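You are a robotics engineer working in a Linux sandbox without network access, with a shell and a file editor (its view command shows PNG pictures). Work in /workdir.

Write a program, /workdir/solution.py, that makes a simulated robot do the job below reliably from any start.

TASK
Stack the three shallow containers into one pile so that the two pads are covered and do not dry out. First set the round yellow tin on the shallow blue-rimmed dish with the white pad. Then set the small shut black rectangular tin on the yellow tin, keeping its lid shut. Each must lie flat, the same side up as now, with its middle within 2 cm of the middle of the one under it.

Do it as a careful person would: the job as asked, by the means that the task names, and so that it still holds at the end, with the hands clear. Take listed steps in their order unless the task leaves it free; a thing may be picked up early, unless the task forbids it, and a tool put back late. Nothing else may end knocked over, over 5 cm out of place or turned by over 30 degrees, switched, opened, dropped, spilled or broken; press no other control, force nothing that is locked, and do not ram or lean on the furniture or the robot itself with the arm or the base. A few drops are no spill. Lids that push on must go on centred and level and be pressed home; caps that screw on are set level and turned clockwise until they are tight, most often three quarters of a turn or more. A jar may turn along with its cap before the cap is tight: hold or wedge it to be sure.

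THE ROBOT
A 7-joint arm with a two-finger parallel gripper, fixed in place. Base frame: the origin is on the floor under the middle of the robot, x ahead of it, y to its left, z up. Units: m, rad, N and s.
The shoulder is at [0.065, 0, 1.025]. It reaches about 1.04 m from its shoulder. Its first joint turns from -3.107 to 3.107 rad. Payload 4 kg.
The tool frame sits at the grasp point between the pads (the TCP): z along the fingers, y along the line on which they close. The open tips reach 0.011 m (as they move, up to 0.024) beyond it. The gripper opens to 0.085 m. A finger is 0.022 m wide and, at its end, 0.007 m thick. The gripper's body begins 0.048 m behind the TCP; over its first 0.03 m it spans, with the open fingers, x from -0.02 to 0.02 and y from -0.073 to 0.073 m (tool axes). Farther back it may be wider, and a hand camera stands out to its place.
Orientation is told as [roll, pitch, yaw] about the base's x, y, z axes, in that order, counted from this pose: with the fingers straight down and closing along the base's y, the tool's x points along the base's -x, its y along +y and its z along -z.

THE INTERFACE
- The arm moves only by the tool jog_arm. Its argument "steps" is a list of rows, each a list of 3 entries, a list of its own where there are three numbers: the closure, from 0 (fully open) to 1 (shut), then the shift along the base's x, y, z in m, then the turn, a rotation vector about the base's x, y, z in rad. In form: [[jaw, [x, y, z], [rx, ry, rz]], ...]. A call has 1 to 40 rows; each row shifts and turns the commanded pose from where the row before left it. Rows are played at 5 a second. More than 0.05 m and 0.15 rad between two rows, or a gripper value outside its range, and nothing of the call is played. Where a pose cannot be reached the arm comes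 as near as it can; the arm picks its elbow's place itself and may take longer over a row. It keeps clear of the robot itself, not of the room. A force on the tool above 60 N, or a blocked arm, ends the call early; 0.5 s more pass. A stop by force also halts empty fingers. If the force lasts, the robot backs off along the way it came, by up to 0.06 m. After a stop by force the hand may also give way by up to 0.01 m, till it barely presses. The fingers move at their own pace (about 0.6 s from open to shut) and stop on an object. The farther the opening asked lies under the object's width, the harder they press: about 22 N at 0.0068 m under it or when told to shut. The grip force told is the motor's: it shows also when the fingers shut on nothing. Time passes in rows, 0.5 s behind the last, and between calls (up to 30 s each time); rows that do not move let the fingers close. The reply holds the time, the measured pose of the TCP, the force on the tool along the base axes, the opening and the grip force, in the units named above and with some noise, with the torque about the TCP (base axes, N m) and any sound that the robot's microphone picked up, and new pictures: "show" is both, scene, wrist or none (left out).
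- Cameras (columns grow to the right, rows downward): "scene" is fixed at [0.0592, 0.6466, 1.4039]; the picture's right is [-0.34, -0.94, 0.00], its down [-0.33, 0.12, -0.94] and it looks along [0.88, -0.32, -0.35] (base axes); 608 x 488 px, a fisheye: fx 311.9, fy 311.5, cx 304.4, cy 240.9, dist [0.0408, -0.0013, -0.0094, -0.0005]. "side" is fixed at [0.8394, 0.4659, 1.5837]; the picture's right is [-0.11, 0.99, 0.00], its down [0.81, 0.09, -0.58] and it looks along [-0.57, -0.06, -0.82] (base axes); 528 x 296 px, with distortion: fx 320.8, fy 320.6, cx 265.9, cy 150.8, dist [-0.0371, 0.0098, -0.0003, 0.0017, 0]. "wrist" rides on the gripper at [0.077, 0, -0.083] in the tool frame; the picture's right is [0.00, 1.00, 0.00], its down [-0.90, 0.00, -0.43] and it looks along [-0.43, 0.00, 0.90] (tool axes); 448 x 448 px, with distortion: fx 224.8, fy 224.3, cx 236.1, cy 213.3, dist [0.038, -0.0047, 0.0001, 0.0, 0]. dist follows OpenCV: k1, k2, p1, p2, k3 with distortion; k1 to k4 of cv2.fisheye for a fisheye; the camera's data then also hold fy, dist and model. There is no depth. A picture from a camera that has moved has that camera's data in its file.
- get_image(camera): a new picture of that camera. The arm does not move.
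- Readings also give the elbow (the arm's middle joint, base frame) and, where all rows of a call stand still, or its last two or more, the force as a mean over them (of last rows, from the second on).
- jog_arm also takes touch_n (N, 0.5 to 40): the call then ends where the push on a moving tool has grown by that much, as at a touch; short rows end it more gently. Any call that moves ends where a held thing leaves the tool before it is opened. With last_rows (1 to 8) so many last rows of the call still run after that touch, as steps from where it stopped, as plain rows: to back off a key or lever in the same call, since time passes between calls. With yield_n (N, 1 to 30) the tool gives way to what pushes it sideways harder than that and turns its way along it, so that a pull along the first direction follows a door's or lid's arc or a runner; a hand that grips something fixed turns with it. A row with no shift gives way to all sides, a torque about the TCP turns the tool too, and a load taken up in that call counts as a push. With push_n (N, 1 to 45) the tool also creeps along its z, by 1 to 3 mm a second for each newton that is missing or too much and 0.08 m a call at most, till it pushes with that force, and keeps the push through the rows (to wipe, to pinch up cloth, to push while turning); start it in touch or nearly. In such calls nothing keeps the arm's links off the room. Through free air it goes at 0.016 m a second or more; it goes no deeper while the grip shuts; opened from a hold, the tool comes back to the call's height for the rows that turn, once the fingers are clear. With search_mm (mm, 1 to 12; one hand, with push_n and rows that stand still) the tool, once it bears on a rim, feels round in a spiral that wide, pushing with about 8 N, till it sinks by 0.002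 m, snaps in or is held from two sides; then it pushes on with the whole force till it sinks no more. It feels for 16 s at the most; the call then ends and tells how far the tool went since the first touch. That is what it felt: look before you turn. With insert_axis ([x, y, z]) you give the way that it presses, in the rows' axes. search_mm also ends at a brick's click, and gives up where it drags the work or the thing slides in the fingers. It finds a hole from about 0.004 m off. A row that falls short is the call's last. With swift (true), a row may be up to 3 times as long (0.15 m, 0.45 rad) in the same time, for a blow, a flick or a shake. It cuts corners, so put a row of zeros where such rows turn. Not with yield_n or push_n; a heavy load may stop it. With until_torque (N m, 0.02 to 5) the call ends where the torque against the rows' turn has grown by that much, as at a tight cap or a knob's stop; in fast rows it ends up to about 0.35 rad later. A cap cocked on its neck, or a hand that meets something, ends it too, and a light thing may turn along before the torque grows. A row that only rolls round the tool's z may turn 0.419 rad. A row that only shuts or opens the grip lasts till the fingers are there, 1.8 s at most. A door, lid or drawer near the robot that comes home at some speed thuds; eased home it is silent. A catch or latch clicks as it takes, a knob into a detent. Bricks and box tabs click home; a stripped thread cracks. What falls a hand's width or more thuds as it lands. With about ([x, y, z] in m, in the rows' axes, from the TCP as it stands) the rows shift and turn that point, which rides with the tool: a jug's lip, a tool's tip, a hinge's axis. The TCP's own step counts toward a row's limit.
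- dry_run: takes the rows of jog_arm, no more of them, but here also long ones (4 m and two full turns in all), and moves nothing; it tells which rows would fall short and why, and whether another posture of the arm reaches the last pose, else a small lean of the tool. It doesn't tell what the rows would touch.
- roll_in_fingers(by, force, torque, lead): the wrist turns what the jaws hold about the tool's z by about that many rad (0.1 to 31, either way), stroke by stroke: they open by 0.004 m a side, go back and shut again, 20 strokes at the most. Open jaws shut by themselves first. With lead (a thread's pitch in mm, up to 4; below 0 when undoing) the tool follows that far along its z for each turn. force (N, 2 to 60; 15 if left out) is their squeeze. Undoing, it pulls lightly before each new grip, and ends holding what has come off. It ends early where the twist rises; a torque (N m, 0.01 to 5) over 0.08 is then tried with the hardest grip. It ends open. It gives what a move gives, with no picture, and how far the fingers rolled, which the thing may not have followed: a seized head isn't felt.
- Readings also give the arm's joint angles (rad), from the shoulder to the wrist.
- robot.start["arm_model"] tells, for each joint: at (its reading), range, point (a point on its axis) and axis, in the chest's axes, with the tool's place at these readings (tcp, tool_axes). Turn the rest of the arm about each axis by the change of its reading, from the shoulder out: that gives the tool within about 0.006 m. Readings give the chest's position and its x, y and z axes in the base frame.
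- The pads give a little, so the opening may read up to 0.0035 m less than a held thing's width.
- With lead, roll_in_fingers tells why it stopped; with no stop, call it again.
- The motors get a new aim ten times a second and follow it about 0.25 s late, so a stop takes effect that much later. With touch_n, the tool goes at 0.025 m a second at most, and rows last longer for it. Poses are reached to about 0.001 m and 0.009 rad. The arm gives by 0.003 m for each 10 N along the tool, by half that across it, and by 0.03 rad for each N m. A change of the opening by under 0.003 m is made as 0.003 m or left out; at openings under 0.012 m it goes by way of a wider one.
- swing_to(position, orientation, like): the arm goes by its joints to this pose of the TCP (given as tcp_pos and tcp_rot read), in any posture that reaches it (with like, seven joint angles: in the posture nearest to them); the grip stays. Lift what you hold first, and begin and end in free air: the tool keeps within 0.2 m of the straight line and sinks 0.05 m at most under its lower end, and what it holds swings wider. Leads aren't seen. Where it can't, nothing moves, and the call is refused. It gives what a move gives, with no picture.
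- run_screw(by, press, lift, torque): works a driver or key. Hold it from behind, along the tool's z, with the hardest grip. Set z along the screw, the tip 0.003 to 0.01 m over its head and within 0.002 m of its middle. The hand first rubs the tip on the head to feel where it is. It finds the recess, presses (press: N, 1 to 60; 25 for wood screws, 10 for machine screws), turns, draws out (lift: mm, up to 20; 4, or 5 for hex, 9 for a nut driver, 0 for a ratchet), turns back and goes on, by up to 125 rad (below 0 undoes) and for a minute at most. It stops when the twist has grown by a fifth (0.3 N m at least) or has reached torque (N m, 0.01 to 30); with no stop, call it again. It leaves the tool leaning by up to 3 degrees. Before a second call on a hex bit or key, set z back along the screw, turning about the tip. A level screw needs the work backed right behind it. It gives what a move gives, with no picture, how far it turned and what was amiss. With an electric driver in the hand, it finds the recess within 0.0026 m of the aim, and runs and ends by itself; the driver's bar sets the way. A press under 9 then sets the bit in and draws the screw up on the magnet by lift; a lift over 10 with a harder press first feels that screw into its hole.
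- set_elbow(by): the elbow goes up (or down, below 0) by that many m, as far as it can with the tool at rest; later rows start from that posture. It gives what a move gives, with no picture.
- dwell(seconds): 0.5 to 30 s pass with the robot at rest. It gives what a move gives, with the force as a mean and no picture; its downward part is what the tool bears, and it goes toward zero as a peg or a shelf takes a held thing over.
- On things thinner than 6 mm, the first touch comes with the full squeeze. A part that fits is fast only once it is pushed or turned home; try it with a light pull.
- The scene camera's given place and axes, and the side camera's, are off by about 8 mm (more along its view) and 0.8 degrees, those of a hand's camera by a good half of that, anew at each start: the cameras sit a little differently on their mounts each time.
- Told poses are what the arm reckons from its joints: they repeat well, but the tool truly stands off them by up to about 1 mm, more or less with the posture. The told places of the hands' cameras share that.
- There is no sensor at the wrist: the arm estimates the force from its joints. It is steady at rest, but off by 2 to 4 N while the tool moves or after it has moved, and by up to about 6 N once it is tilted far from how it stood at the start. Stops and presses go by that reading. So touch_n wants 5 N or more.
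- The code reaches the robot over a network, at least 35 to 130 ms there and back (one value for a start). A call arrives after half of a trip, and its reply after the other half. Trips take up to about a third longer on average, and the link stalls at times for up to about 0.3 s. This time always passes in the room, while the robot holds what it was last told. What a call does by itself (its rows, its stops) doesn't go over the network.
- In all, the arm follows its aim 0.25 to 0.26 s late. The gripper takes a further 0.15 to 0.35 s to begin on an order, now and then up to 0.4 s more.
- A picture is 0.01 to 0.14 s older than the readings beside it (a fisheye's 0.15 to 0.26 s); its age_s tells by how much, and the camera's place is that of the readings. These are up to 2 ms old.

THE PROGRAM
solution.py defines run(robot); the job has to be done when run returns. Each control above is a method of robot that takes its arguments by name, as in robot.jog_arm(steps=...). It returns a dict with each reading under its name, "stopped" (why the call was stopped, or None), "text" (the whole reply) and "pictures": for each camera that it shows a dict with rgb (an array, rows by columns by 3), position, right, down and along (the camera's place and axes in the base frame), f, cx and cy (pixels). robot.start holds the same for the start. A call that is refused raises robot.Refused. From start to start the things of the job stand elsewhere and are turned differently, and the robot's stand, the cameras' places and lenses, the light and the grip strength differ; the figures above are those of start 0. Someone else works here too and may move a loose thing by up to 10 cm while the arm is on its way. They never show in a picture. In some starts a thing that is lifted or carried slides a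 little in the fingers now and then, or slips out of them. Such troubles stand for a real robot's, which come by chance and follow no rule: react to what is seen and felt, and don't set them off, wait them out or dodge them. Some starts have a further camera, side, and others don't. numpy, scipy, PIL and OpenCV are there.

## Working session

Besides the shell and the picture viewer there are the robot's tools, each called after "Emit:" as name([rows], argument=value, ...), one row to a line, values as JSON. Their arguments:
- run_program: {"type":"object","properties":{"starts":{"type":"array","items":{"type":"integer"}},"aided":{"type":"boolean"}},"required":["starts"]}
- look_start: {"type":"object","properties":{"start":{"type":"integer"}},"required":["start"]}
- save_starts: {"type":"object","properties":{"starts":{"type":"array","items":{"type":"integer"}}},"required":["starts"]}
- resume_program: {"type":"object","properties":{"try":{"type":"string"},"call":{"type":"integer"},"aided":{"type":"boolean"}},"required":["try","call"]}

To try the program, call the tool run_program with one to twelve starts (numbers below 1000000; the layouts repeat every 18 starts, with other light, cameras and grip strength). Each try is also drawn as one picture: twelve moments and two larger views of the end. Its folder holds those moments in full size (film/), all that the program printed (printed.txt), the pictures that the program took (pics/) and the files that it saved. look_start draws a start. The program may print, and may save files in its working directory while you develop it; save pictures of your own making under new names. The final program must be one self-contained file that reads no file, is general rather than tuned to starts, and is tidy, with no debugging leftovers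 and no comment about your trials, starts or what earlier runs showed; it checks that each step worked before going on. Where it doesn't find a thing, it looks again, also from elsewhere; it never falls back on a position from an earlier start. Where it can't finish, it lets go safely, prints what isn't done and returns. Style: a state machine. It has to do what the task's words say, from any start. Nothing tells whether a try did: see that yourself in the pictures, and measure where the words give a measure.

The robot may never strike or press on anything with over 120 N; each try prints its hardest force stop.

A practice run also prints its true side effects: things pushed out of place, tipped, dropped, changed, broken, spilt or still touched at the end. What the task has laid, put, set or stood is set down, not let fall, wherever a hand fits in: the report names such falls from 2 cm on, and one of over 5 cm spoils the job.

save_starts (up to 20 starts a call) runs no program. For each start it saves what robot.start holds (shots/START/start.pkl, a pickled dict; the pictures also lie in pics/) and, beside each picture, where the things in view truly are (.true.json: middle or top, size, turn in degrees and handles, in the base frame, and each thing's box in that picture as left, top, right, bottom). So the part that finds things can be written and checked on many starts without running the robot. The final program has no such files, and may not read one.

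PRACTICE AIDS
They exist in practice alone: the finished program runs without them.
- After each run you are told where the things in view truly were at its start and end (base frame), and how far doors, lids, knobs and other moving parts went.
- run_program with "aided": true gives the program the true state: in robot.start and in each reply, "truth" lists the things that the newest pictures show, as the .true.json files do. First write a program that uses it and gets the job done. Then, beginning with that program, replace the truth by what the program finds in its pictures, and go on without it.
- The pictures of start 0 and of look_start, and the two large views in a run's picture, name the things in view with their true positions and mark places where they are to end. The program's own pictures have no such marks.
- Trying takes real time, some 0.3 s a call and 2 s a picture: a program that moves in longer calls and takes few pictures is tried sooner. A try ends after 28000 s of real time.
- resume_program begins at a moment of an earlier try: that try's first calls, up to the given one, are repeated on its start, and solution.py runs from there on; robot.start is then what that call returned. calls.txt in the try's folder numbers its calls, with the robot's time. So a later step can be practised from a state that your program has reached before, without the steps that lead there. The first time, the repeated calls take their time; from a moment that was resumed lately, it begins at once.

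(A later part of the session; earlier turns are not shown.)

View /workdir/pics/m.png

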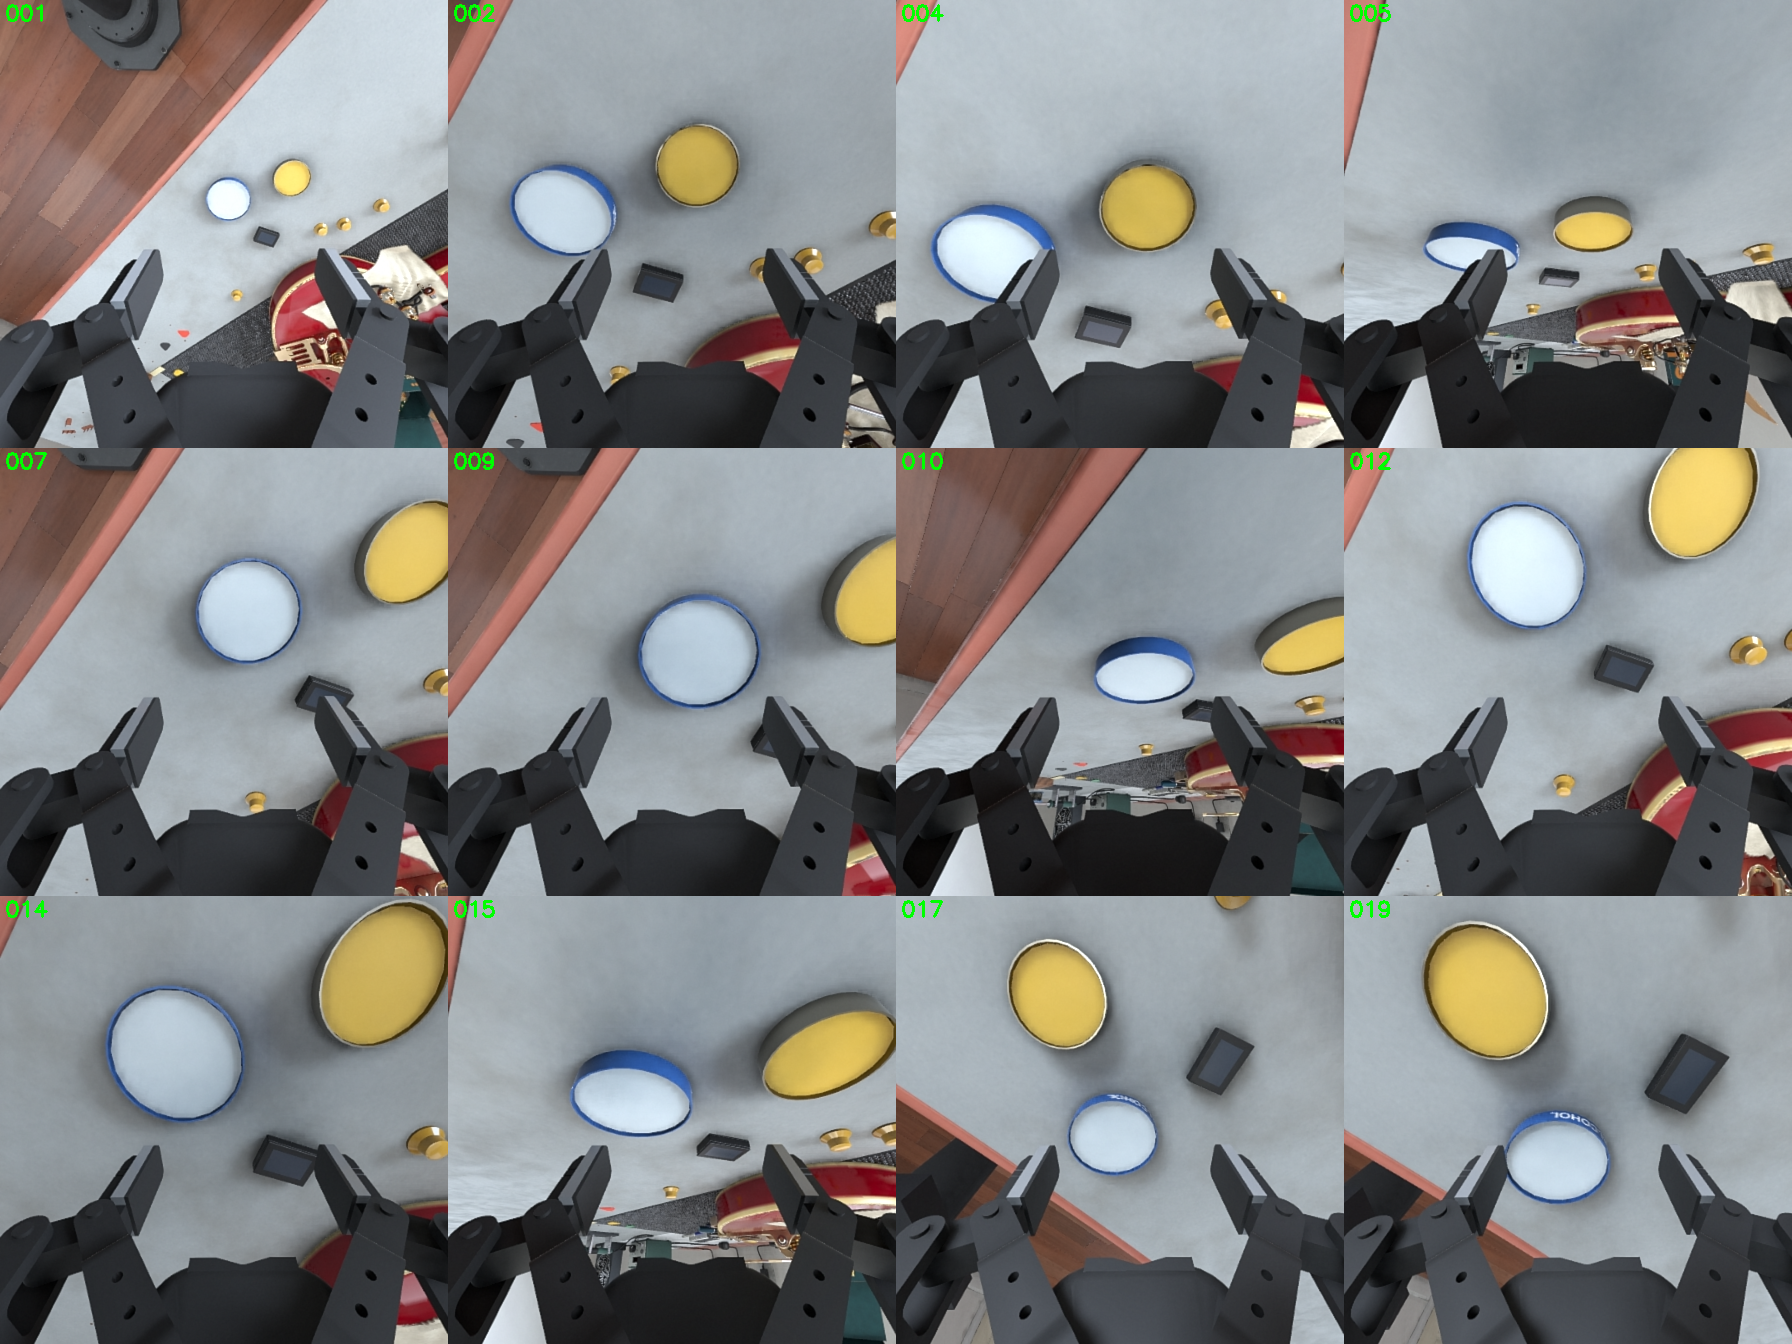

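```bash
cd /workdir; cat > dev/aided1.py <<'EOF'
import math, pickle
import numpy as np, cv2
from scipy.spatial.transform import Rotation
UP=np.array([0,0,1.]); SH=np.array([0.065,0,1.025]); L=0.3095; TABLE=0.85
def wrap(a): return (a+math.pi)%(2*math.pi)-math.pi
def way(a): return np.array([math.cos(a),math.sin(a),0.])
def bearing(p): return math.atan2(p[1]-SH[1],p[0]-SH[0])
def axes(h,l):
    z=math.sin(l)*way(h)-math.cos(l)*UP; x=math.cos(l)*way(h)+math.sin(l)*UP
    return np.column_stack([x,np.cross(z,x),z])
def ext(w): return 0.0245-0.057+math.sqrt(0.057**2-(w/2-0.007)**2)
class Arm:
    def __init__(s,robot):
        s.robot=robot; s.opening=0.085; s.log=[]; s.T={}; s.note(robot.start,'start')
    def note(s,r,tag=''):
        s.r=r; s.pos=np.array(r['tcp_pos']); s.R=Rotation.from_euler('xyz',r['tcp_rot']).as_matrix()@np.diag([-1.,1,-1])
        g=bearing(s.pos)+r['joint angles'][6]
        s.heading=g+wrap(math.atan2(s.R[0,1],-s.R[1,1])-g); s.lean=math.asin(s.R[2,0])
        for t in r.get('truth',[]): s.T[t['name']]=t
        if r.get('pictures'): s.log.append((tag,r,dict(s.T)))
        return r
    def move(s,p,h=None,l=None,step=0.04,tail=0,tag='',**kw):
        h=s.heading if h is None else h; l=s.lean if l is None else l
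        p=np.array(p,float); d=p-s.pos
        n=max(1,math.ceil(np.linalg.norm(d)/step),math.ceil(math.hypot(h-s.heading,l-s.lean)/0.12))
        jaw=1-s.opening/0.085; rows=[]; prev=s.R
        for i in range(1,n+1):
            cur=axes(s.heading+(h-s.heading)*i/n,s.lean+(l-s.lean)*i/n)
            rows.append([jaw,(d/n).tolist(),Rotation.from_matrix(cur@prev.T).as_rotvec().tolist()]); prev=cur
        rows+=[[jaw,[0,0,0],[0,0,0]]]*tail
        while len(rows)>40:
            r=s.robot.jog_arm(steps=rows[:40]); rows=rows[40:]
            if r['stopped']: rows=[]; break
        if rows: r=s.robot.jog_arm(steps=rows,**kw)
        s.note(r,tag)
        extra=[k+':'+str(v) for k,v in r.items() if k not in ('stopped','text','time_s','tcp_pos','tcp_rot','wrist_force','moment','grip_width','grasp_force','joint angles','elbow',"joints allow a turn about the tool's z of",'chest position','chest axes','truth','pictures')]
        print(f"{r['time_s']:6.1f} {tag:10s} err {np.round((s.pos-p)*1000,1)} dh {s.heading-h:.3f} dl {s.lean-l:.3f} roll {s.R[2,1]:.3f} w {r['grip_width']} gf {r['grasp_force']} F {r['wrist_force']} q {np.round(r['joint angles'],2)}",r['stopped'] or '',extra or '')
        return r
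    def jaws(s,w,**kw):
        s.opening=w
        r=s.robot.jog_arm(steps=[[1-w/0.085,[0,0,0],[0,0,0]]]*3,**kw); s.note(r,'jaws')
        print(f"{r['time_s']:6.1f} jaws {w} -> {r['grip_width']} gf {r['grasp_force']} F {r['wrist_force']} pos {r['tcp_pos']}")
    def view(s,cam,h,l,tag):
        R=axes(h,l)
        return s.move(np.array(cam)-R@[0.077,0,-0.083],h,l,tail=1,show='wrist',tag=tag)
def lean_for(p,h):
    for l in np.radians(np.arange(0,45,1.)):
        w=np.array([p[0],p[1],p[2]])-0.33*axes(h,l)[:,2]
        if np.linalg.norm(w-SH)<0.70: return l
    return l
def close_look(a,name,dh=0,tag=''):
    P=np.array(a.T[name]['centre']); h=bearing(P)+dh
    a.view(P+0.20*UP-0.035*way(h),h,0.44,tag or 'look '+name)
def transfer(a,top,base,mode=None):
    close_look(a,top); close_look(a,top)
    P=np.array(a.T[top]['centre']); Q=np.array(a.T[base]['centre']); az=bearing(P)
    h=az; w=0.063
    if top=='pick tin':
        yaw=math.radians(a.T[top]['yaw'])
        k=round(wrap(az-yaw)/(math.pi/2)); h=az+wrap(yaw+k*math.pi/2-az)
        w=0.030 if k%2==0 else 0.044
    l=max(lean_for(P,h),lean_for(Q+0.02*UP,bearing(Q)))
    print('GRASP',top,'w',w,'lean',math.degrees(l),'dh',math.degrees(h-az))
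    R=axes(h,l); wo=min(0.085,w+0.02); a.opening=wo
    tip=np.array([P[0],P[1],TABLE+0.0015+0.011*math.sin(l)])+0.002*way(h)
    G=tip-ext(w)*R[:,2]
    a.move(G+0.03*UP,h,l,tail=1,show='wrist',tag='hover')
    a.move(G+0.008*UP,h,l,tag='down')
    a.move(G-0.016*UP,h,l,step=0.002,touch_n=6,tag='touch')
    print('   table by touch',a.pos[2]+ext(wo)*R[2,2]-0.011*math.sin(l))
    a.move(G,h,l,tag='grasp')
    a.jaws(w-0.01,show='wrist')
    lift=0.028 if top!='pick tin' else 0.038
    a.move(G+lift*UP,h,l,step=0.01,tail=1,show='wrist',tag='lift')
    print('   held',a.T[top],a.T.get('pick tin lid'))
    h2=bearing(Q); R2=axes(h2,l)
    off=R2@R.T@(G-np.array([P[0],P[1],TABLE]))
    for i in range(2):
        Q=np.array(a.T[base]['centre'])
        E=np.array([Q[0],Q[1],TABLE])+off
        r=a.move(E+lift*UP,h2,l,step=0.025,tail=1,show='wrist',tag='carry')
        print('   held',a.T[top],a.T[base])
        if a.r['grip_width']<w-0.007:
            print('LOST'); a.jaws(0.085); a.move(a.pos+0.05*UP); a.view(a.pos+0.2*UP,a.heading,0.44,'lost'); return False
    zt=0.0115 if top!='pick tin' else 0.023
    a.move(E+(zt-0.008)*UP,h2,l,step=0.002,touch_n=6,tag='set')
    print('   set at',a.pos[2]-E[2])
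    a.jaws(min(0.085,w+0.016),show='wrist')
    a.move(a.pos+0.05*UP,h2,l,step=0.02,tag='up')
    a.opening=0.085
    close_look(a,top,tag='check')
    print('RESULT',a.T[top],a.T[base])
    return True
def run(robot):
    a=Arm(robot)
    try:
        for az in (75,45,15):
            h=math.radians(az)
            a.view(np.array([SH[0],0,1.25])+0.5*way(h),h,0.44,'survey')
        close_look(a,'alcohol pad dish',0)
        for dh in (0.9,-0.9):
            close_look(a,'oil pad tin',dh,'cal')
        for i in range(3):
            if transfer(a,'oil pad tin','alcohol pad dish'): break
        for i in range(3):
            if transfer(a,'pick tin','oil pad tin'): break
    finally:
        pickle.dump(a.log,open('log.pkl','wb'))
EOF
cp dev/aided1.py solution.py
```

```text
(no output)
```

Emit:
run_program(starts=[0,2,5], aided=true)

```text
start 0: the program ran to its end; ended at 63 s after 34 calls; force stops 0; side effects: none; picture: runs/003_start0/film.png
truly, at the start (base frame, m): oil pad tin middle [0.478, 0.546, 0.856], turned 153.0 degrees; alcohol pad dish middle [0.517, 0.436, 0.856], turned 152.0 degrees; pick tin middle [0.598, 0.509, 0.854], turned 69.0 degrees
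truly, at the end (base frame, m): oil pad tin middle [0.518, 0.437, 0.867], turned 145.0 degrees; alcohol pad dish middle [0.517, 0.436, 0.856], turned 152.0 degrees; pick tin middle [0.518, 0.438, 0.877], turned 44.0 degrees; pick tin lid middle [0.519, 0.437, 0.883], turned to -0.0 degrees (shut 0.0, open 120.0); gold control knob middle [0.584, 0.615, 0.857], turned -45.0 degrees; gold control knob middle [0.572, 0.658, 0.857], turned -45.0 degrees; gold control knob middle [0.754, 0.451, 0.857], turned -45.0 degrees; gold control knob middle [0.534, 0.718, 0.857], turned -45.0 degrees; tone link middle [0.706, 0.703, 0.905]; neck tone pot middle [0.696, 0.735, 0.914], turned -73.0 degrees; felt oil dauber middle [0.41, 0.806, 0.877], turned -10.0 degrees; bridge tone pot middle [0.766, 0.703, 0.913], turned -83.0 degrees; polishing cloth middle [0.728, 0.749, 0.9], its own corners [[0.62, 0.793, 0.852], [0.754, 0.584, 0.901], [0.851, 0.749, 0.901], [0.709, 0.881, 0.901]], 95% lying open
truly, parts that move: pick tin lid turns from 0 (shut) to 120 (open) degrees: -0 at the start, -0 to -0 on the way, -0 at the end; vibrato arm turns from 0 (shut) to 130 (open) degrees: 0 at the start, 0 to 0 on the way, 0 at the end
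.002 w 0.0311 gf 21.8 F [-1.8, 0.3, -2.1] q [ 0.74  1.08  0.12  0.51 -0.2   1.39  0.53]  
   held {'name': 'pick tin', 'centre': [0.597, 0.509, 0.893], 'size': [0.044, 0.03, 0.009], 'yaw': 69.0, 'tilt': 0, 'foot_top_z': [0.888, 0.897]} {'name': 'pick tin lid', 'centre': [0.598, 0.509, 0.898], 'handles': [[0.612, 0.503, 0.898]], 'moves': 'turns', 'axis': [-0.36, -0.93, 0.0], 'pivot': [0.583, 0.514, 0.898], 'now': -0.0, 'shut_open': [0.0, 120.0]}
  55.1 carry      err [-0.4  0.6 -0.3] dh -0.001 dl -0.003 roll -0.003 w 0.0311 gf 21.1 F [-1.2, 0.5, 0.5] q [ 0.88  0.74  0.23  1.23 -0.2   1.01  0.14]  
   held {'name': 'pick tin', 'centre': [0.517, 0.438, 0.892], 'size': [0.044, 0.03, 0.009], 'yaw': 44.0, 'tilt': 0, 'foot_top_z': [0.888, 0.897]} {'name': 'oil pad tin', 'centre': [0.518, 0.437, 0.867], 'size': [0.064, 0.062, 0.012], 'yaw': 145.0, 'tilt': 0, 'foot_top_z': [0.861, 0.873]}
  56.1 carry      err [-0.3 -0.3  0.1] dh -0.001 dl 0.000 roll 0.005 w 0.0311 gf 21.5 F [-0.3, -0.9, 0.5] q [ 0.88  0.73  0.24  1.24 -0.19  1.    0.14]  
   held {'name': 'pick tin', 'centre': [0.518, 0.437, 0.893], 'size': [0.044, 0.03, 0.009], 'yaw': 44.0, 'tilt': 0, 'foot_top_z': [0.888, 0.897]} {'name': 'oil pad tin', 'centre': [0.518, 0.437, 0.867], 'size': [0.064, 0.062, 0.012], 'yaw': 145.0, 'tilt': 0, 'foot_top_z': [0.861, 0.873]}
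  59.1 set        err [0.1 0.5 7.8] dh 0.000 dl 0.001 roll -0.001 w 0.0311 gf 21.8 F [-1.0, -1.1, 1.4] q [ 0.88  0.75  0.23  1.26 -0.2   0.96  0.14] stopped in row 12: the force on the tool changed by as much as was asked; the commanded pose now lies on the row's line, as far along as the tool got ["stopped in row 12:the force on the tool changed by as much as was asked; the commanded pose now lies on the row's line, as far along as the tool got"]
   set at 0.022805064953067333
  60.7 jaws 0.046 -> 0.0465 gf 0.1 F [-0.7, -1.1, 0.8] pos [0.5164, 0.4357, 0.8999]
  61.9 up         err [ 0.1 -0.4 -0.3] dh -0.001 dl 0.001 roll -0.001 w 0.0465 gf 0.1 F [-1.4, 0.3, -1.4] q [ 0.87  0.7   0.23  1.18 -0.18  1.08  0.13]  
  63.3 check      err [-0.6 -0.5  0.7] dh 0.001 dl -0.004 roll -0.003 w 0.0851 gf 0.0 F [-1.1, -0.3, -0.9] q [ 0.91  0.4   0.21  1.72 -0.18  0.6   0.17]  
RESULT {'name': 'pick tin', 'centre': [0.518, 0.438, 0.877], 'size': [0.044, 0.03, 0.009], 'yaw': 44.0, 'tilt': 0, 'foot_top_z': [0.873, 0.882]} {'name': 'oil pad tin', 'centre': [0.518, 0.437, 0.867], 'size': [0.064, 0.062, 0.012], 'yaw': 145.0, 'tilt': 0, 'foot_top_z': [0.861, 0.873]}

start 2: the program ran to its end; ended at 69 s after 34 calls; force stops 0; side effects: none; picture: runs/003_start2/film.png
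truly, at the start (base frame, m): oil pad tin middle [0.167, 0.71, 0.856], turned 85.0 degrees; alcohol pad dish middle [0.525, 0.205, 0.856], turned -81.0 degrees; pick tin middle [0.581, 0.094, 0.854], turned -60.0 degrees
truly, at the end (base frame, m): oil pad tin middle [0.526, 0.206, 0.867], turned 26.0 degrees; alcohol pad dish middle [0.525, 0.205, 0.856], turned -81.0 degrees; pick tin middle [0.527, 0.206, 0.877], turned -66.0 degrees; pick tin lid middle [0.526, 0.206, 0.883], turned to -0.0 degrees (shut 0.0, open 120.0); gold control knob middle [0.648, 0.415, 0.857], turned -45.0 degrees; gold control knob middle [0.478, 0.58, 0.857], turned -45.0 degrees
truly, parts that move: pick tin lid turns from 0 (shut) to 120 (open) degrees: -0 at the start, -0 to -0 on the way, -0 at the end; meter key slides from 0 (shut) to 2 (open) mm: -0 at the start, -0 to -0 on the way, -0 at the end; scale key slides from 0 (shut) to 2 (open) mm: -0 at the start, -0 to -0 on the way, -0 at the end
-0.000 roll 0.003 w 0.0441 gf 18.0 F [0.6, 0.8, -1.7] q [ 0.36  0.64  0.31  1.41 -0.2   1.12  0.5 ]  
   held {'name': 'pick tin', 'centre': [0.581, 0.094, 0.894], 'size': [0.044, 0.03, 0.009], 'yaw': -60.0, 'tilt': 1, 'foot_top_z': [0.889, 0.898]} {'name': 'pick tin lid', 'centre': [0.581, 0.094, 0.899], 'handles': [[0.567, 0.086, 0.899]], 'moves': 'turns', 'axis': [-0.49, 0.87, -0.01], 'pivot': [0.594, 0.102, 0.899], 'now': -0.0, 'shut_open': [0.0, 120.0]}
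  60.4 carry      err [-0.8  0.1 -0.4] dh 0.007 dl -0.002 roll 0.004 w 0.0441 gf 17.7 F [1.2, 0.1, -0.4] q [ 0.61  0.6   0.32  1.49 -0.2   1.08  0.18]  
   held {'name': 'pick tin', 'centre': [0.525, 0.206, 0.893], 'size': [0.044, 0.03, 0.009], 'yaw': -66.0, 'tilt': 1, 'foot_top_z': [0.888, 0.897]} {'name': 'oil pad tin', 'centre': [0.526, 0.206, 0.867], 'size': [0.064, 0.062, 0.012], 'yaw': 26.0, 'tilt': 0, 'foot_top_z': [0.861, 0.873]}
  61.4 carry      err [ 0.3 -0.2 -0.4] dh -0.002 dl 0.002 roll -0.005 w 0.0441 gf 18.3 F [1.6, -0.2, -0.1] q [ 0.6   0.6   0.32  1.49 -0.21  1.08  0.18]  
   held {'name': 'pick tin', 'centre': [0.527, 0.206, 0.893], 'size': [0.044, 0.03, 0.009], 'yaw': -66.0, 'tilt': 0, 'foot_top_z': [0.888, 0.897]} {'name': 'oil pad tin', 'centre': [0.526, 0.206, 0.867], 'size': [0.064, 0.062, 0.012], 'yaw': 26.0, 'tilt': 0, 'foot_top_z': [0.861, 0.873]}
  64.5 set        err [1.  0.2 7.4] dh 0.000 dl 0.004 roll 0.000 w 0.0441 gf 18.0 F [1.5, 0.5, 0.8] q [ 0.6   0.62  0.31  1.51 -0.21  1.04  0.18] stopped in row 12: the force on the tool changed by as much as was asked; the commanded pose now lies on the row's line, as far along as the tool got ["stopped in row 12:the force on the tool changed by as much as was asked; the commanded pose now lies on the row's line, as far along as the tool got"]
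   set at 0.022409091660529956
  66.1 jaws 0.06 -> 0.0605 gf 0.1 F [1.6, 0.1, 0.4] pos [0.5286, 0.2069, 0.8963]
  67.2 up         err [0.1 0.5 0.4] dh 0.000 dl 0.002 roll 0.000 w 0.0605 gf 0.0 F [1.0, 0.6, -0.6] q [ 0.61  0.57  0.32  1.43 -0.18  1.17  0.16]  
  69.0 check      err [-0.8  0.3 -0.5] dh -0.005 dl -0.000 roll -0.002 w 0.0853 gf 0.1 F [0.5, 1.0, -2.0] q [ 0.69  0.14  0.32  2.1  -0.13  0.48  0.13]  
RESULT {'name': 'pick tin', 'centre': [0.527, 0.206, 0.877], 'size': [0.044, 0.03, 0.009], 'yaw': -66.0, 'tilt': 0, 'foot_top_z': [0.873, 0.882]} {'name': 'oil pad tin', 'centre': [0.526, 0.206, 0.867], 'size': [0.064, 0.062, 0.012], 'yaw': 26.0, 'tilt': 0, 'foot_top_z': [0.861, 0.873]}

start 5: the program ran to its end; ended at 69 s after 34 calls; force stops 0; side effects: none; picture: runs/003_start5/film.png
truly, at the start (base frame, m): oil pad tin middle [0.211, 0.629, 0.856], turned -102.0 degrees; alcohol pad dish middle [0.424, 0.422, 0.856], turned -66.0 degrees; pick tin middle [0.769, 0.262, 0.854], turned 85.0 degrees
truly, at the end (base frame, m): oil pad tin middle [0.424, 0.422, 0.867], turned -129.0 degrees; alcohol pad dish middle [0.424, 0.422, 0.856], turned -66.0 degrees; pick tin middle [0.424, 0.422, 0.877], turned 139.0 degrees; pick tin lid middle [0.424, 0.422, 0.883], turned to 0.1 degrees (shut 0.0, open 120.0); gold control knob middle [0.648, 0.486, 0.857], turned -45.0 degrees; gold control knob middle [0.478, 0.651, 0.857], turned -45.0 degrees; gold control knob middle [0.467, 0.693, 0.857], turned -45.0 degrees; gold control knob middle [0.428, 0.753, 0.857], turned -45.0 degrees; guitar pick middle [0.775, 0.351, 0.851], turned -35.0 degrees; tone link middle [0.601, 0.739, 0.905]
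truly, parts that move: pick tin lid turns from 0 (shut) to 120 (open) degrees: -0 at the start, -0 to 0.1 on the way, 0.1 at the end; vibrato arm turns from 0 (shut) to 130 (open) degrees: 0 at the start, 0 to 0 on the way, 0 at the end
 roll 0.000 w 0.0439 gf 22.4 F [-2.0, 0.7, -0.3] q [ 0.46  1.08  0.26  0.53 -0.13  1.32 -0.43]  
   held {'name': 'pick tin', 'centre': [0.77, 0.261, 0.893], 'size': [0.044, 0.03, 0.009], 'yaw': 85.0, 'tilt': 1, 'foot_top_z': [0.889, 0.898]} {'name': 'pick tin lid', 'centre': [0.77, 0.261, 0.899], 'handles': [[0.785, 0.26, 0.899]], 'moves': 'turns', 'axis': [-0.08, -1.0, 0.0], 'pivot': [0.755, 0.263, 0.899], 'now': -0.0, 'shut_open': [0.0, 120.0]}
  61.4 carry      err [ 0.  -1.   0.3] dh -0.004 dl -0.000 roll -0.002 w 0.0439 gf 22.0 F [0.2, -0.7, -0.7] q [ 0.83  0.54 -0.04  1.61  0.03  0.75 -0.01]  
   held {'name': 'pick tin', 'centre': [0.424, 0.421, 0.893], 'size': [0.044, 0.03, 0.009], 'yaw': 139.0, 'tilt': 0, 'foot_top_z': [0.889, 0.897]} {'name': 'oil pad tin', 'centre': [0.424, 0.422, 0.867], 'size': [0.064, 0.062, 0.012], 'yaw': -129.0, 'tilt': 0, 'foot_top_z': [0.861, 0.873]}
  62.4 carry      err [ 0.   0.2 -0.1] dh 0.006 dl 0.001 roll -0.002 w 0.0439 gf 21.9 F [0.3, 0.4, -0.6] q [ 0.83  0.54 -0.04  1.61  0.03  0.75 -0.01]  
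   held {'name': 'pick tin', 'centre': [0.424, 0.422, 0.893], 'size': [0.044, 0.03, 0.009], 'yaw': 140.0, 'tilt': 0, 'foot_top_z': [0.888, 0.897]} {'name': 'oil pad tin', 'centre': [0.424, 0.422, 0.867], 'size': [0.064, 0.062, 0.012], 'yaw': -129.0, 'tilt': 0, 'foot_top_z': [0.861, 0.873]}
  65.0 set        err [0.  0.  7.4] dh -0.003 dl 0.001 roll -0.002 w 0.0439 gf 21.9 F [-0.1, 1.3, 0.9] q [ 0.83  0.56 -0.04  1.63  0.03  0.71 -0.02] stopped in row 10: the force on the tool changed by as much as was asked; the commanded pose now lies on the row's line, as far along as the tool got ["stopped in row 10:the force on the tool changed by as much as was asked; the commanded pose now lies on the row's line, as far along as the tool got"]
   set at 0.022416026906550757
  66.6 jaws 0.06 -> 0.0605 gf 0.0 F [-0.1, 1.4, 0.3] pos [0.4218, 0.4194, 0.8984]
  67.8 up         err [0.2 0.4 0.7] dh -0.004 dl 0.004 roll 0.007 w 0.0605 gf 0.0 F [-0.3, 1.3, 1.1] q [ 0.83  0.5  -0.04  1.56  0.04  0.84 -0.02]  
  69.0 check      err [ 0.1 -0.5 -0.7] dh 0.005 dl -0.002 roll -0.002 w 0.0851 gf 0.1 F [-0.4, 0.3, 0.4] q [ 0.79  0.25 -0.07  1.95  0.02  0.51  0.  ]  
RESULT {'name': 'pick tin', 'centre': [0.424, 0.422, 0.877], 'size': [0.044, 0.03, 0.009], 'yaw': 139.0, 'tilt': 0, 'foot_top_z': [0.873, 0.882]} {'name': 'oil pad tin', 'centre': [0.424, 0.422, 0.867], 'size': [0.064, 0.062, 0.012], 'yaw': -129.0, 'tilt': 0, 'foot_top_z': [0.861, 0.873]}
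```

```bash
cd /workdir; cat > dev/mont.py <<'EOF'
import sys,pickle,cv2,numpy as np
def mont(ims,cols,out,size=None):
    if size: ims=[cv2.resize(i,(size,size),interpolation=cv2.INTER_AREA) for i in ims]
    while len(ims)%cols: ims.append(np.zeros_like(ims[0]))
    cv2.imwrite(out,np.vstack([np.hstack(ims[r:r+cols]) for r in range(0,len(ims),cols)]))
if __name__=='__main__':
    log=pickle.load(open(sys.argv[1]+'/log.pkl','rb')); ims=[]
    for k,(tag,r,T) in enumerate(log):
        im=r['pictures']['wrist']['rgb'][:,:,::-1].copy(); cv2.putText(im,f'{k} {tag}',(5,20),0,0.7,(0,255,0),2); ims.append(im)
    mont(ims[1:],6,'pics/m.png',300)
EOF
python3 dev/mont.py runs/003_start2; grep -hE "GRASP|table by|set at| jaws" runs/003_start*/printed.txt | cut -c1-110; grep -h "survey" runs/003_start*/printed.txt | cut -c1-220
```

```text
GRASP oil pad tin w 0.063 lean 1.0 dh 0.0
   table by touch 0.8514365338312753
  29.7 jaws 0.053 -> 0.0627 gf 19.2 F [-0.2, -0.5, 2.3] pos [0.4789, 0.5468, 0.8689]
   set at 0.009944903944515304
  38.4 jaws 0.079 -> 0.0792 gf 0.0 F [0.2, -0.7, 1.1] pos [0.5188, 0.4377, 0.8806]
GRASP pick tin w 0.03 lean 11.0 dh 25.31943917607288
   table by touch 0.8496143773632594
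  51.7 jaws 0.019999999999999997 -> 0.0311 gf 21.6 F [-1.3, 0.2, -1.5] pos [0.5977, 0.5066, 0.8771]
   set at 0.022805064953067333
  60.7 jaws 0.046 -> 0.0465 gf 0.1 F [-0.7, -1.1, 0.8] pos [0.5164, 0.4357, 0.8999]
GRASP oil pad tin w 0.063 lean 7.0 dh 0.0
   table by touch 0.8514819435828168
  31.2 jaws 0.053 -> 0.0628 gf 17.1 F [0.8, 1.8, 2.0] pos [0.1688, 0.7084, 0.8695]
   set at 0.009534798772045106
  44.1 jaws 0.079 -> 0.0792 gf 0.0 F [1.7, 1.3, -0.7] pos [0.5246, 0.2059, 0.8812]
GRASP pick tin w 0.044 lean 0.0 dh 19.675611997369224
   table by touch 0.8492750061005372
  57.1 jaws 0.033999999999999996 -> 0.0441 gf 18.0 F [1.2, 0.7, -0.3] pos [0.5827, 0.095, 0.8733]
   set at 0.022409091660529956
  66.1 jaws 0.06 -> 0.0605 gf 0.1 F [1.6, 0.1, 0.4] pos [0.5286, 0.2069, 0.8963]
GRASP oil pad tin w 0.063 lean 0.0 dh 0.0
   table by touch 0.8505265496132375
  30.7 jaws 0.053 -> 0.0625 gf 21.0 F [1.1, 0.7, 2.6] pos [0.2123, 0.6309, 0.8685]
   set at 0.009333991800412722
  41.3 jaws 0.079 -> 0.0788 gf 0.1 F [-1.5, -0.5, 0.2] pos [0.4256, 0.4239, 0.8799]
GRASP pick tin w 0.044 lean 14.0 dh -25.41320779779243
   table by touch 0.8491700775932108
  55.8 jaws 0.033999999999999996 -> 0.0439 gf 22.2 F [0.1, 0.3, -0.5] pos [0.7653, 0.2626, 0.8754]
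   set at 0.022416026906550757
  66.6 jaws 0.06 -> 0.0605 gf 0.0 F [-0.1, 1.4, 0.3] pos [0.4218, 0.4194, 0.8984]
   4.0 survey     err [0.8 0.1 0.5] dh 0.001 dl 0.001 roll -0.005 w 0.0851 gf 0.1 F [-3.7, -0.8, -0.5] q [ 1.46  0.05  0.19  1.6  -0.03  1.06  0.04]  
   6.2 survey     err [-0.2 -1.  -1.3] dh 0.001 dl 0.002 roll 0.002 w 0.0851 gf 0.0 F [-2.5, -0.7, 0.7] q [ 1.14  0.04  0.4   1.61 -0.04  1.05  0.04]  
   8.6 survey     err [-0.1 -0.   0.4] dh 0.001 dl -0.004 roll -0.002 w 0.0851 gf 0.1 F [-2.3, -0.7, 0.1] q [ 0.82  0.05  0.61  1.6  -0.06  1.07  0.06]  
   4.0 survey     err [0.4 0.9 0.2] dh -0.001 dl 0.001 roll 0.000 w 0.0853 gf 0.0 F [1.5, 0.3, 0.2] q [ 1.41  0.05  0.12  1.6  -0.02  1.06  0.03]  
   6.2 survey     err [ 0.9 -0.9 -0. ] dh 0.005 dl 0.001 roll -0.000 w 0.0853 gf 0.1 F [0.9, 0.1, 0.6] q [ 1.08  0.05  0.34  1.6  -0.04  1.06  0.06]  
   8.3 survey     err [-0.8  0.7 -0.1] dh -0.006 dl -0.004 roll -0.004 w 0.0853 gf 0.1 F [-0.2, 1.3, -1.3] q [ 0.77  0.05  0.56  1.6  -0.05  1.06  0.05]  
   4.0 survey     err [0.5 0.1 0.8] dh 0.003 dl 0.002 roll -0.003 w 0.0851 gf 0.1 F [0.4, -0.6, 0.5] q [ 1.36  0.05  0.08  1.59 -0.02  1.06  0.04]  
   6.2 survey     err [ 0.5 -0.2 -0.8] dh 0.000 dl -0.000 roll 0.002 w 0.0851 gf 0.0 F [0.0, 0.7, 0.4] q [ 1.04  0.05  0.29  1.6  -0.03  1.06  0.04]  
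   8.5 survey     err [-0.4 -0.   0.1] dh -0.003 dl -0.002 roll 0.000 w 0.0851 gf 0.1 F [0.1, 0.5, 0.2] q [ 0.73  0.05  0.51  1.6  -0.04  1.06  0.04]  
```

View /workdir/pics/m.png

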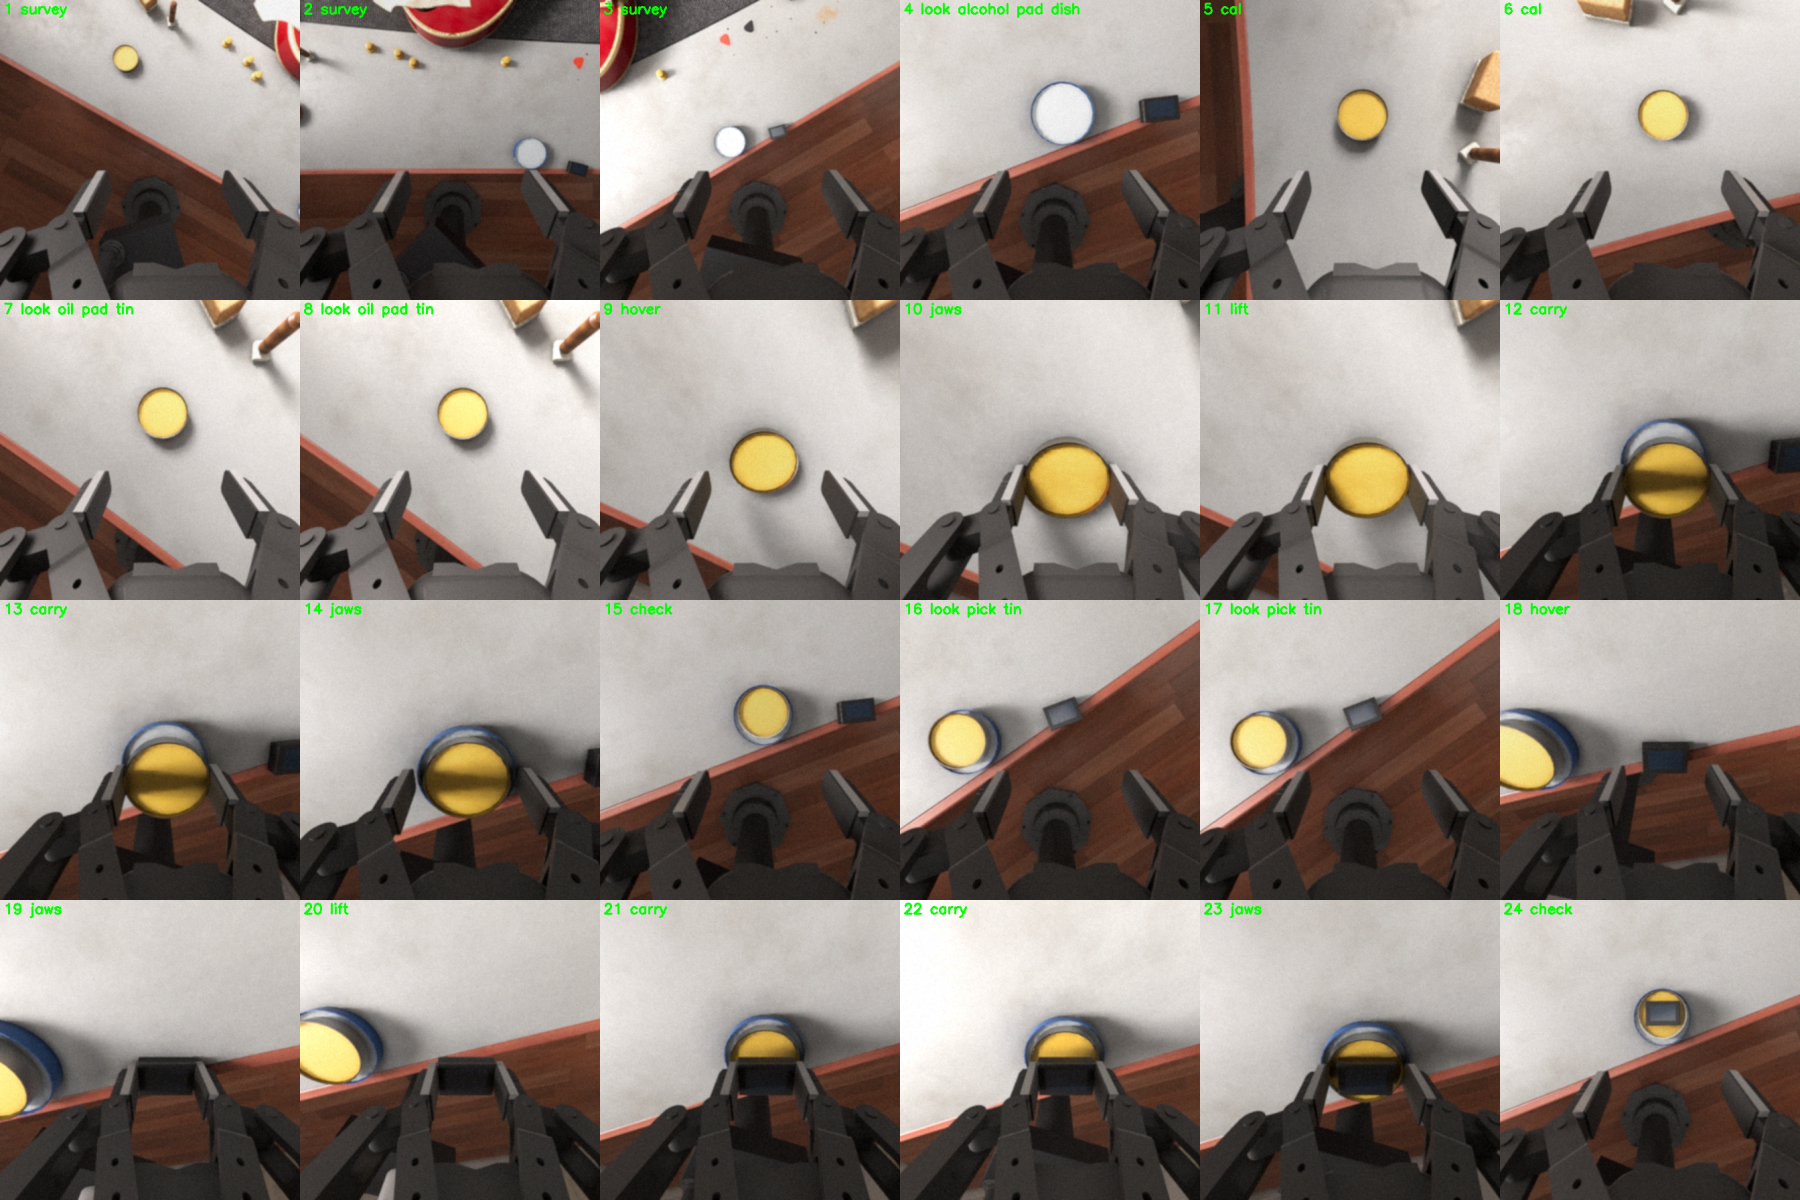

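```bash
cd /workdir; grep -E "touch|grasp|down" runs/003_start5/printed.txt | cut -c1-150
python3 - <<'EOF'
s=open('dev/aided1.py').read()
s=s.replace("class Arm:","_print=print\nLOG=open('trace.txt','w')\ndef print(*a): _print(*a,file=LOG,flush=True)\nclass Arm:")
s=s.replace("a.view(P+0.20*UP-0.035*way(h),h,0.44,tag or 'look '+name)","a.view(P+0.20*UP-0.08*way(h),h,0.44,tag or 'look '+name)")
s=s.replace("close_look(a,top); close_look(a,top)","close_look(a,top)")
s=s.replace("+0.5*way(h),h,0.44,'survey')","+0.45*way(h),h,0.5,'survey')")
s=s.replace("""    a.move(G+0.008*UP,h,l,tag='down')""","""    if np.linalg.norm(np.array(a.T[top]['centre'])-P)>0.004:
        _print('MOVED at hover',top,P,a.T[top]); return False
    a.move(G+0.008*UP,h,l,tag='down')""")
s=s.replace("""        r=a.move(E+lift*UP,h2,l,step=0.025,tail=1,show='wrist',tag='carry')""","""        if i==0:
            d=E+lift*UP-a.pos; E=E-d/np.linalg.norm(d)*min(0.08,np.linalg.norm(d))
        r=a.move(E+lift*UP,h2,l,step=0.025,tail=1,show='wrist',tag='carry%d'%i)
        if np.linalg.norm(np.array(a.T[base]['centre'])-Q)>0.004: _print('MOVED in carry',i,base,Q,a.T[base]['centre'])""")
s=s.replace("print('LOST');","_print('LOST',top,a.r['time_s'],a.r['stopped'],a.r['grip_width'],a.T[top]);")
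s=s.replace("""        for t in r.get('truth',[]): s.T[t['name']]=t""","""        for t in r.get('truth',[]):
            o=s.T.get(t['name'])
            if o and t['name'] in ('oil pad tin','pick tin','alcohol pad dish') and r['grasp_force']<5 and tag!='jaws' and np.linalg.norm(np.array(o['centre'])-t['centre'])>0.004: _print('change',r['time_s'],tag,t['name'],o['centre'],t['centre'])
            s.T[t['name']]=t""")
s=s.replace("    print('RESULT',a.T[top],a.T[base])","    _print('RESULT',top,np.round(np.array(a.T[top]['centre'])-a.T[base]['centre'],3),a.T[top]['tilt'])")
open('dev/aided2.py','w').write(s)
EOF
cp dev/aided2.py solution.py
```

```text
  24.8 down       err [0.3 0.1 0.9] dh 0.001 dl -0.004 roll 0.000 w 0.0851 gf 0.0 F [0.2, 0.0, -0.1] q [ 1.3   0.96 -0.1   0.85  0.08  1.33 -0.03]  
  28.1 touch      err [-0.1 -0.1  8.9] dh 0.001 dl 0.009 roll 0.000 w 0.0785 gf 0.1 F [-0.5, -1.0, 2.7] q [ 1.3   0.97 -0.1   0.9   0.08  1.27 -0.03] 
   table by touch 0.8505265496132375
  28.9 grasp      err [ 0.4 -0.2 -2.9] dh -0.007 dl -0.002 roll -0.004 w 0.0832 gf 0.1 F [0.0, -0.2, 0.9] q [ 1.3   0.97 -0.1   0.87  0.08  1.3  -0.04
  50.5 down       err [0.4 0.3 1.6] dh 0.003 dl 0.004 roll 0.002 w 0.0644 gf 0.0 F [-0.3, 0.5, 0.6] q [ 0.47  1.09  0.27  0.59 -0.13  1.25 -0.43]  
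  53.4 touch      err [ 0.1  0.3 10. ] dh 0.004 dl 0.002 roll 0.002 w 0.0644 gf 0.5 F [-1.0, 0.1, 0.9] q [ 0.47  1.1   0.26  0.62 -0.13  1.21 -0.43] s
   table by touch 0.8491700775932108
  54.2 grasp      err [-0.3  0.4 -0.4] dh -0.004 dl 0.002 roll 0.002 w 0.0644 gf 0.1 F [-0.2, 1.0, -1.3] q [ 0.47  1.1   0.26  0.62 -0.13  1.23 -0.44]
```

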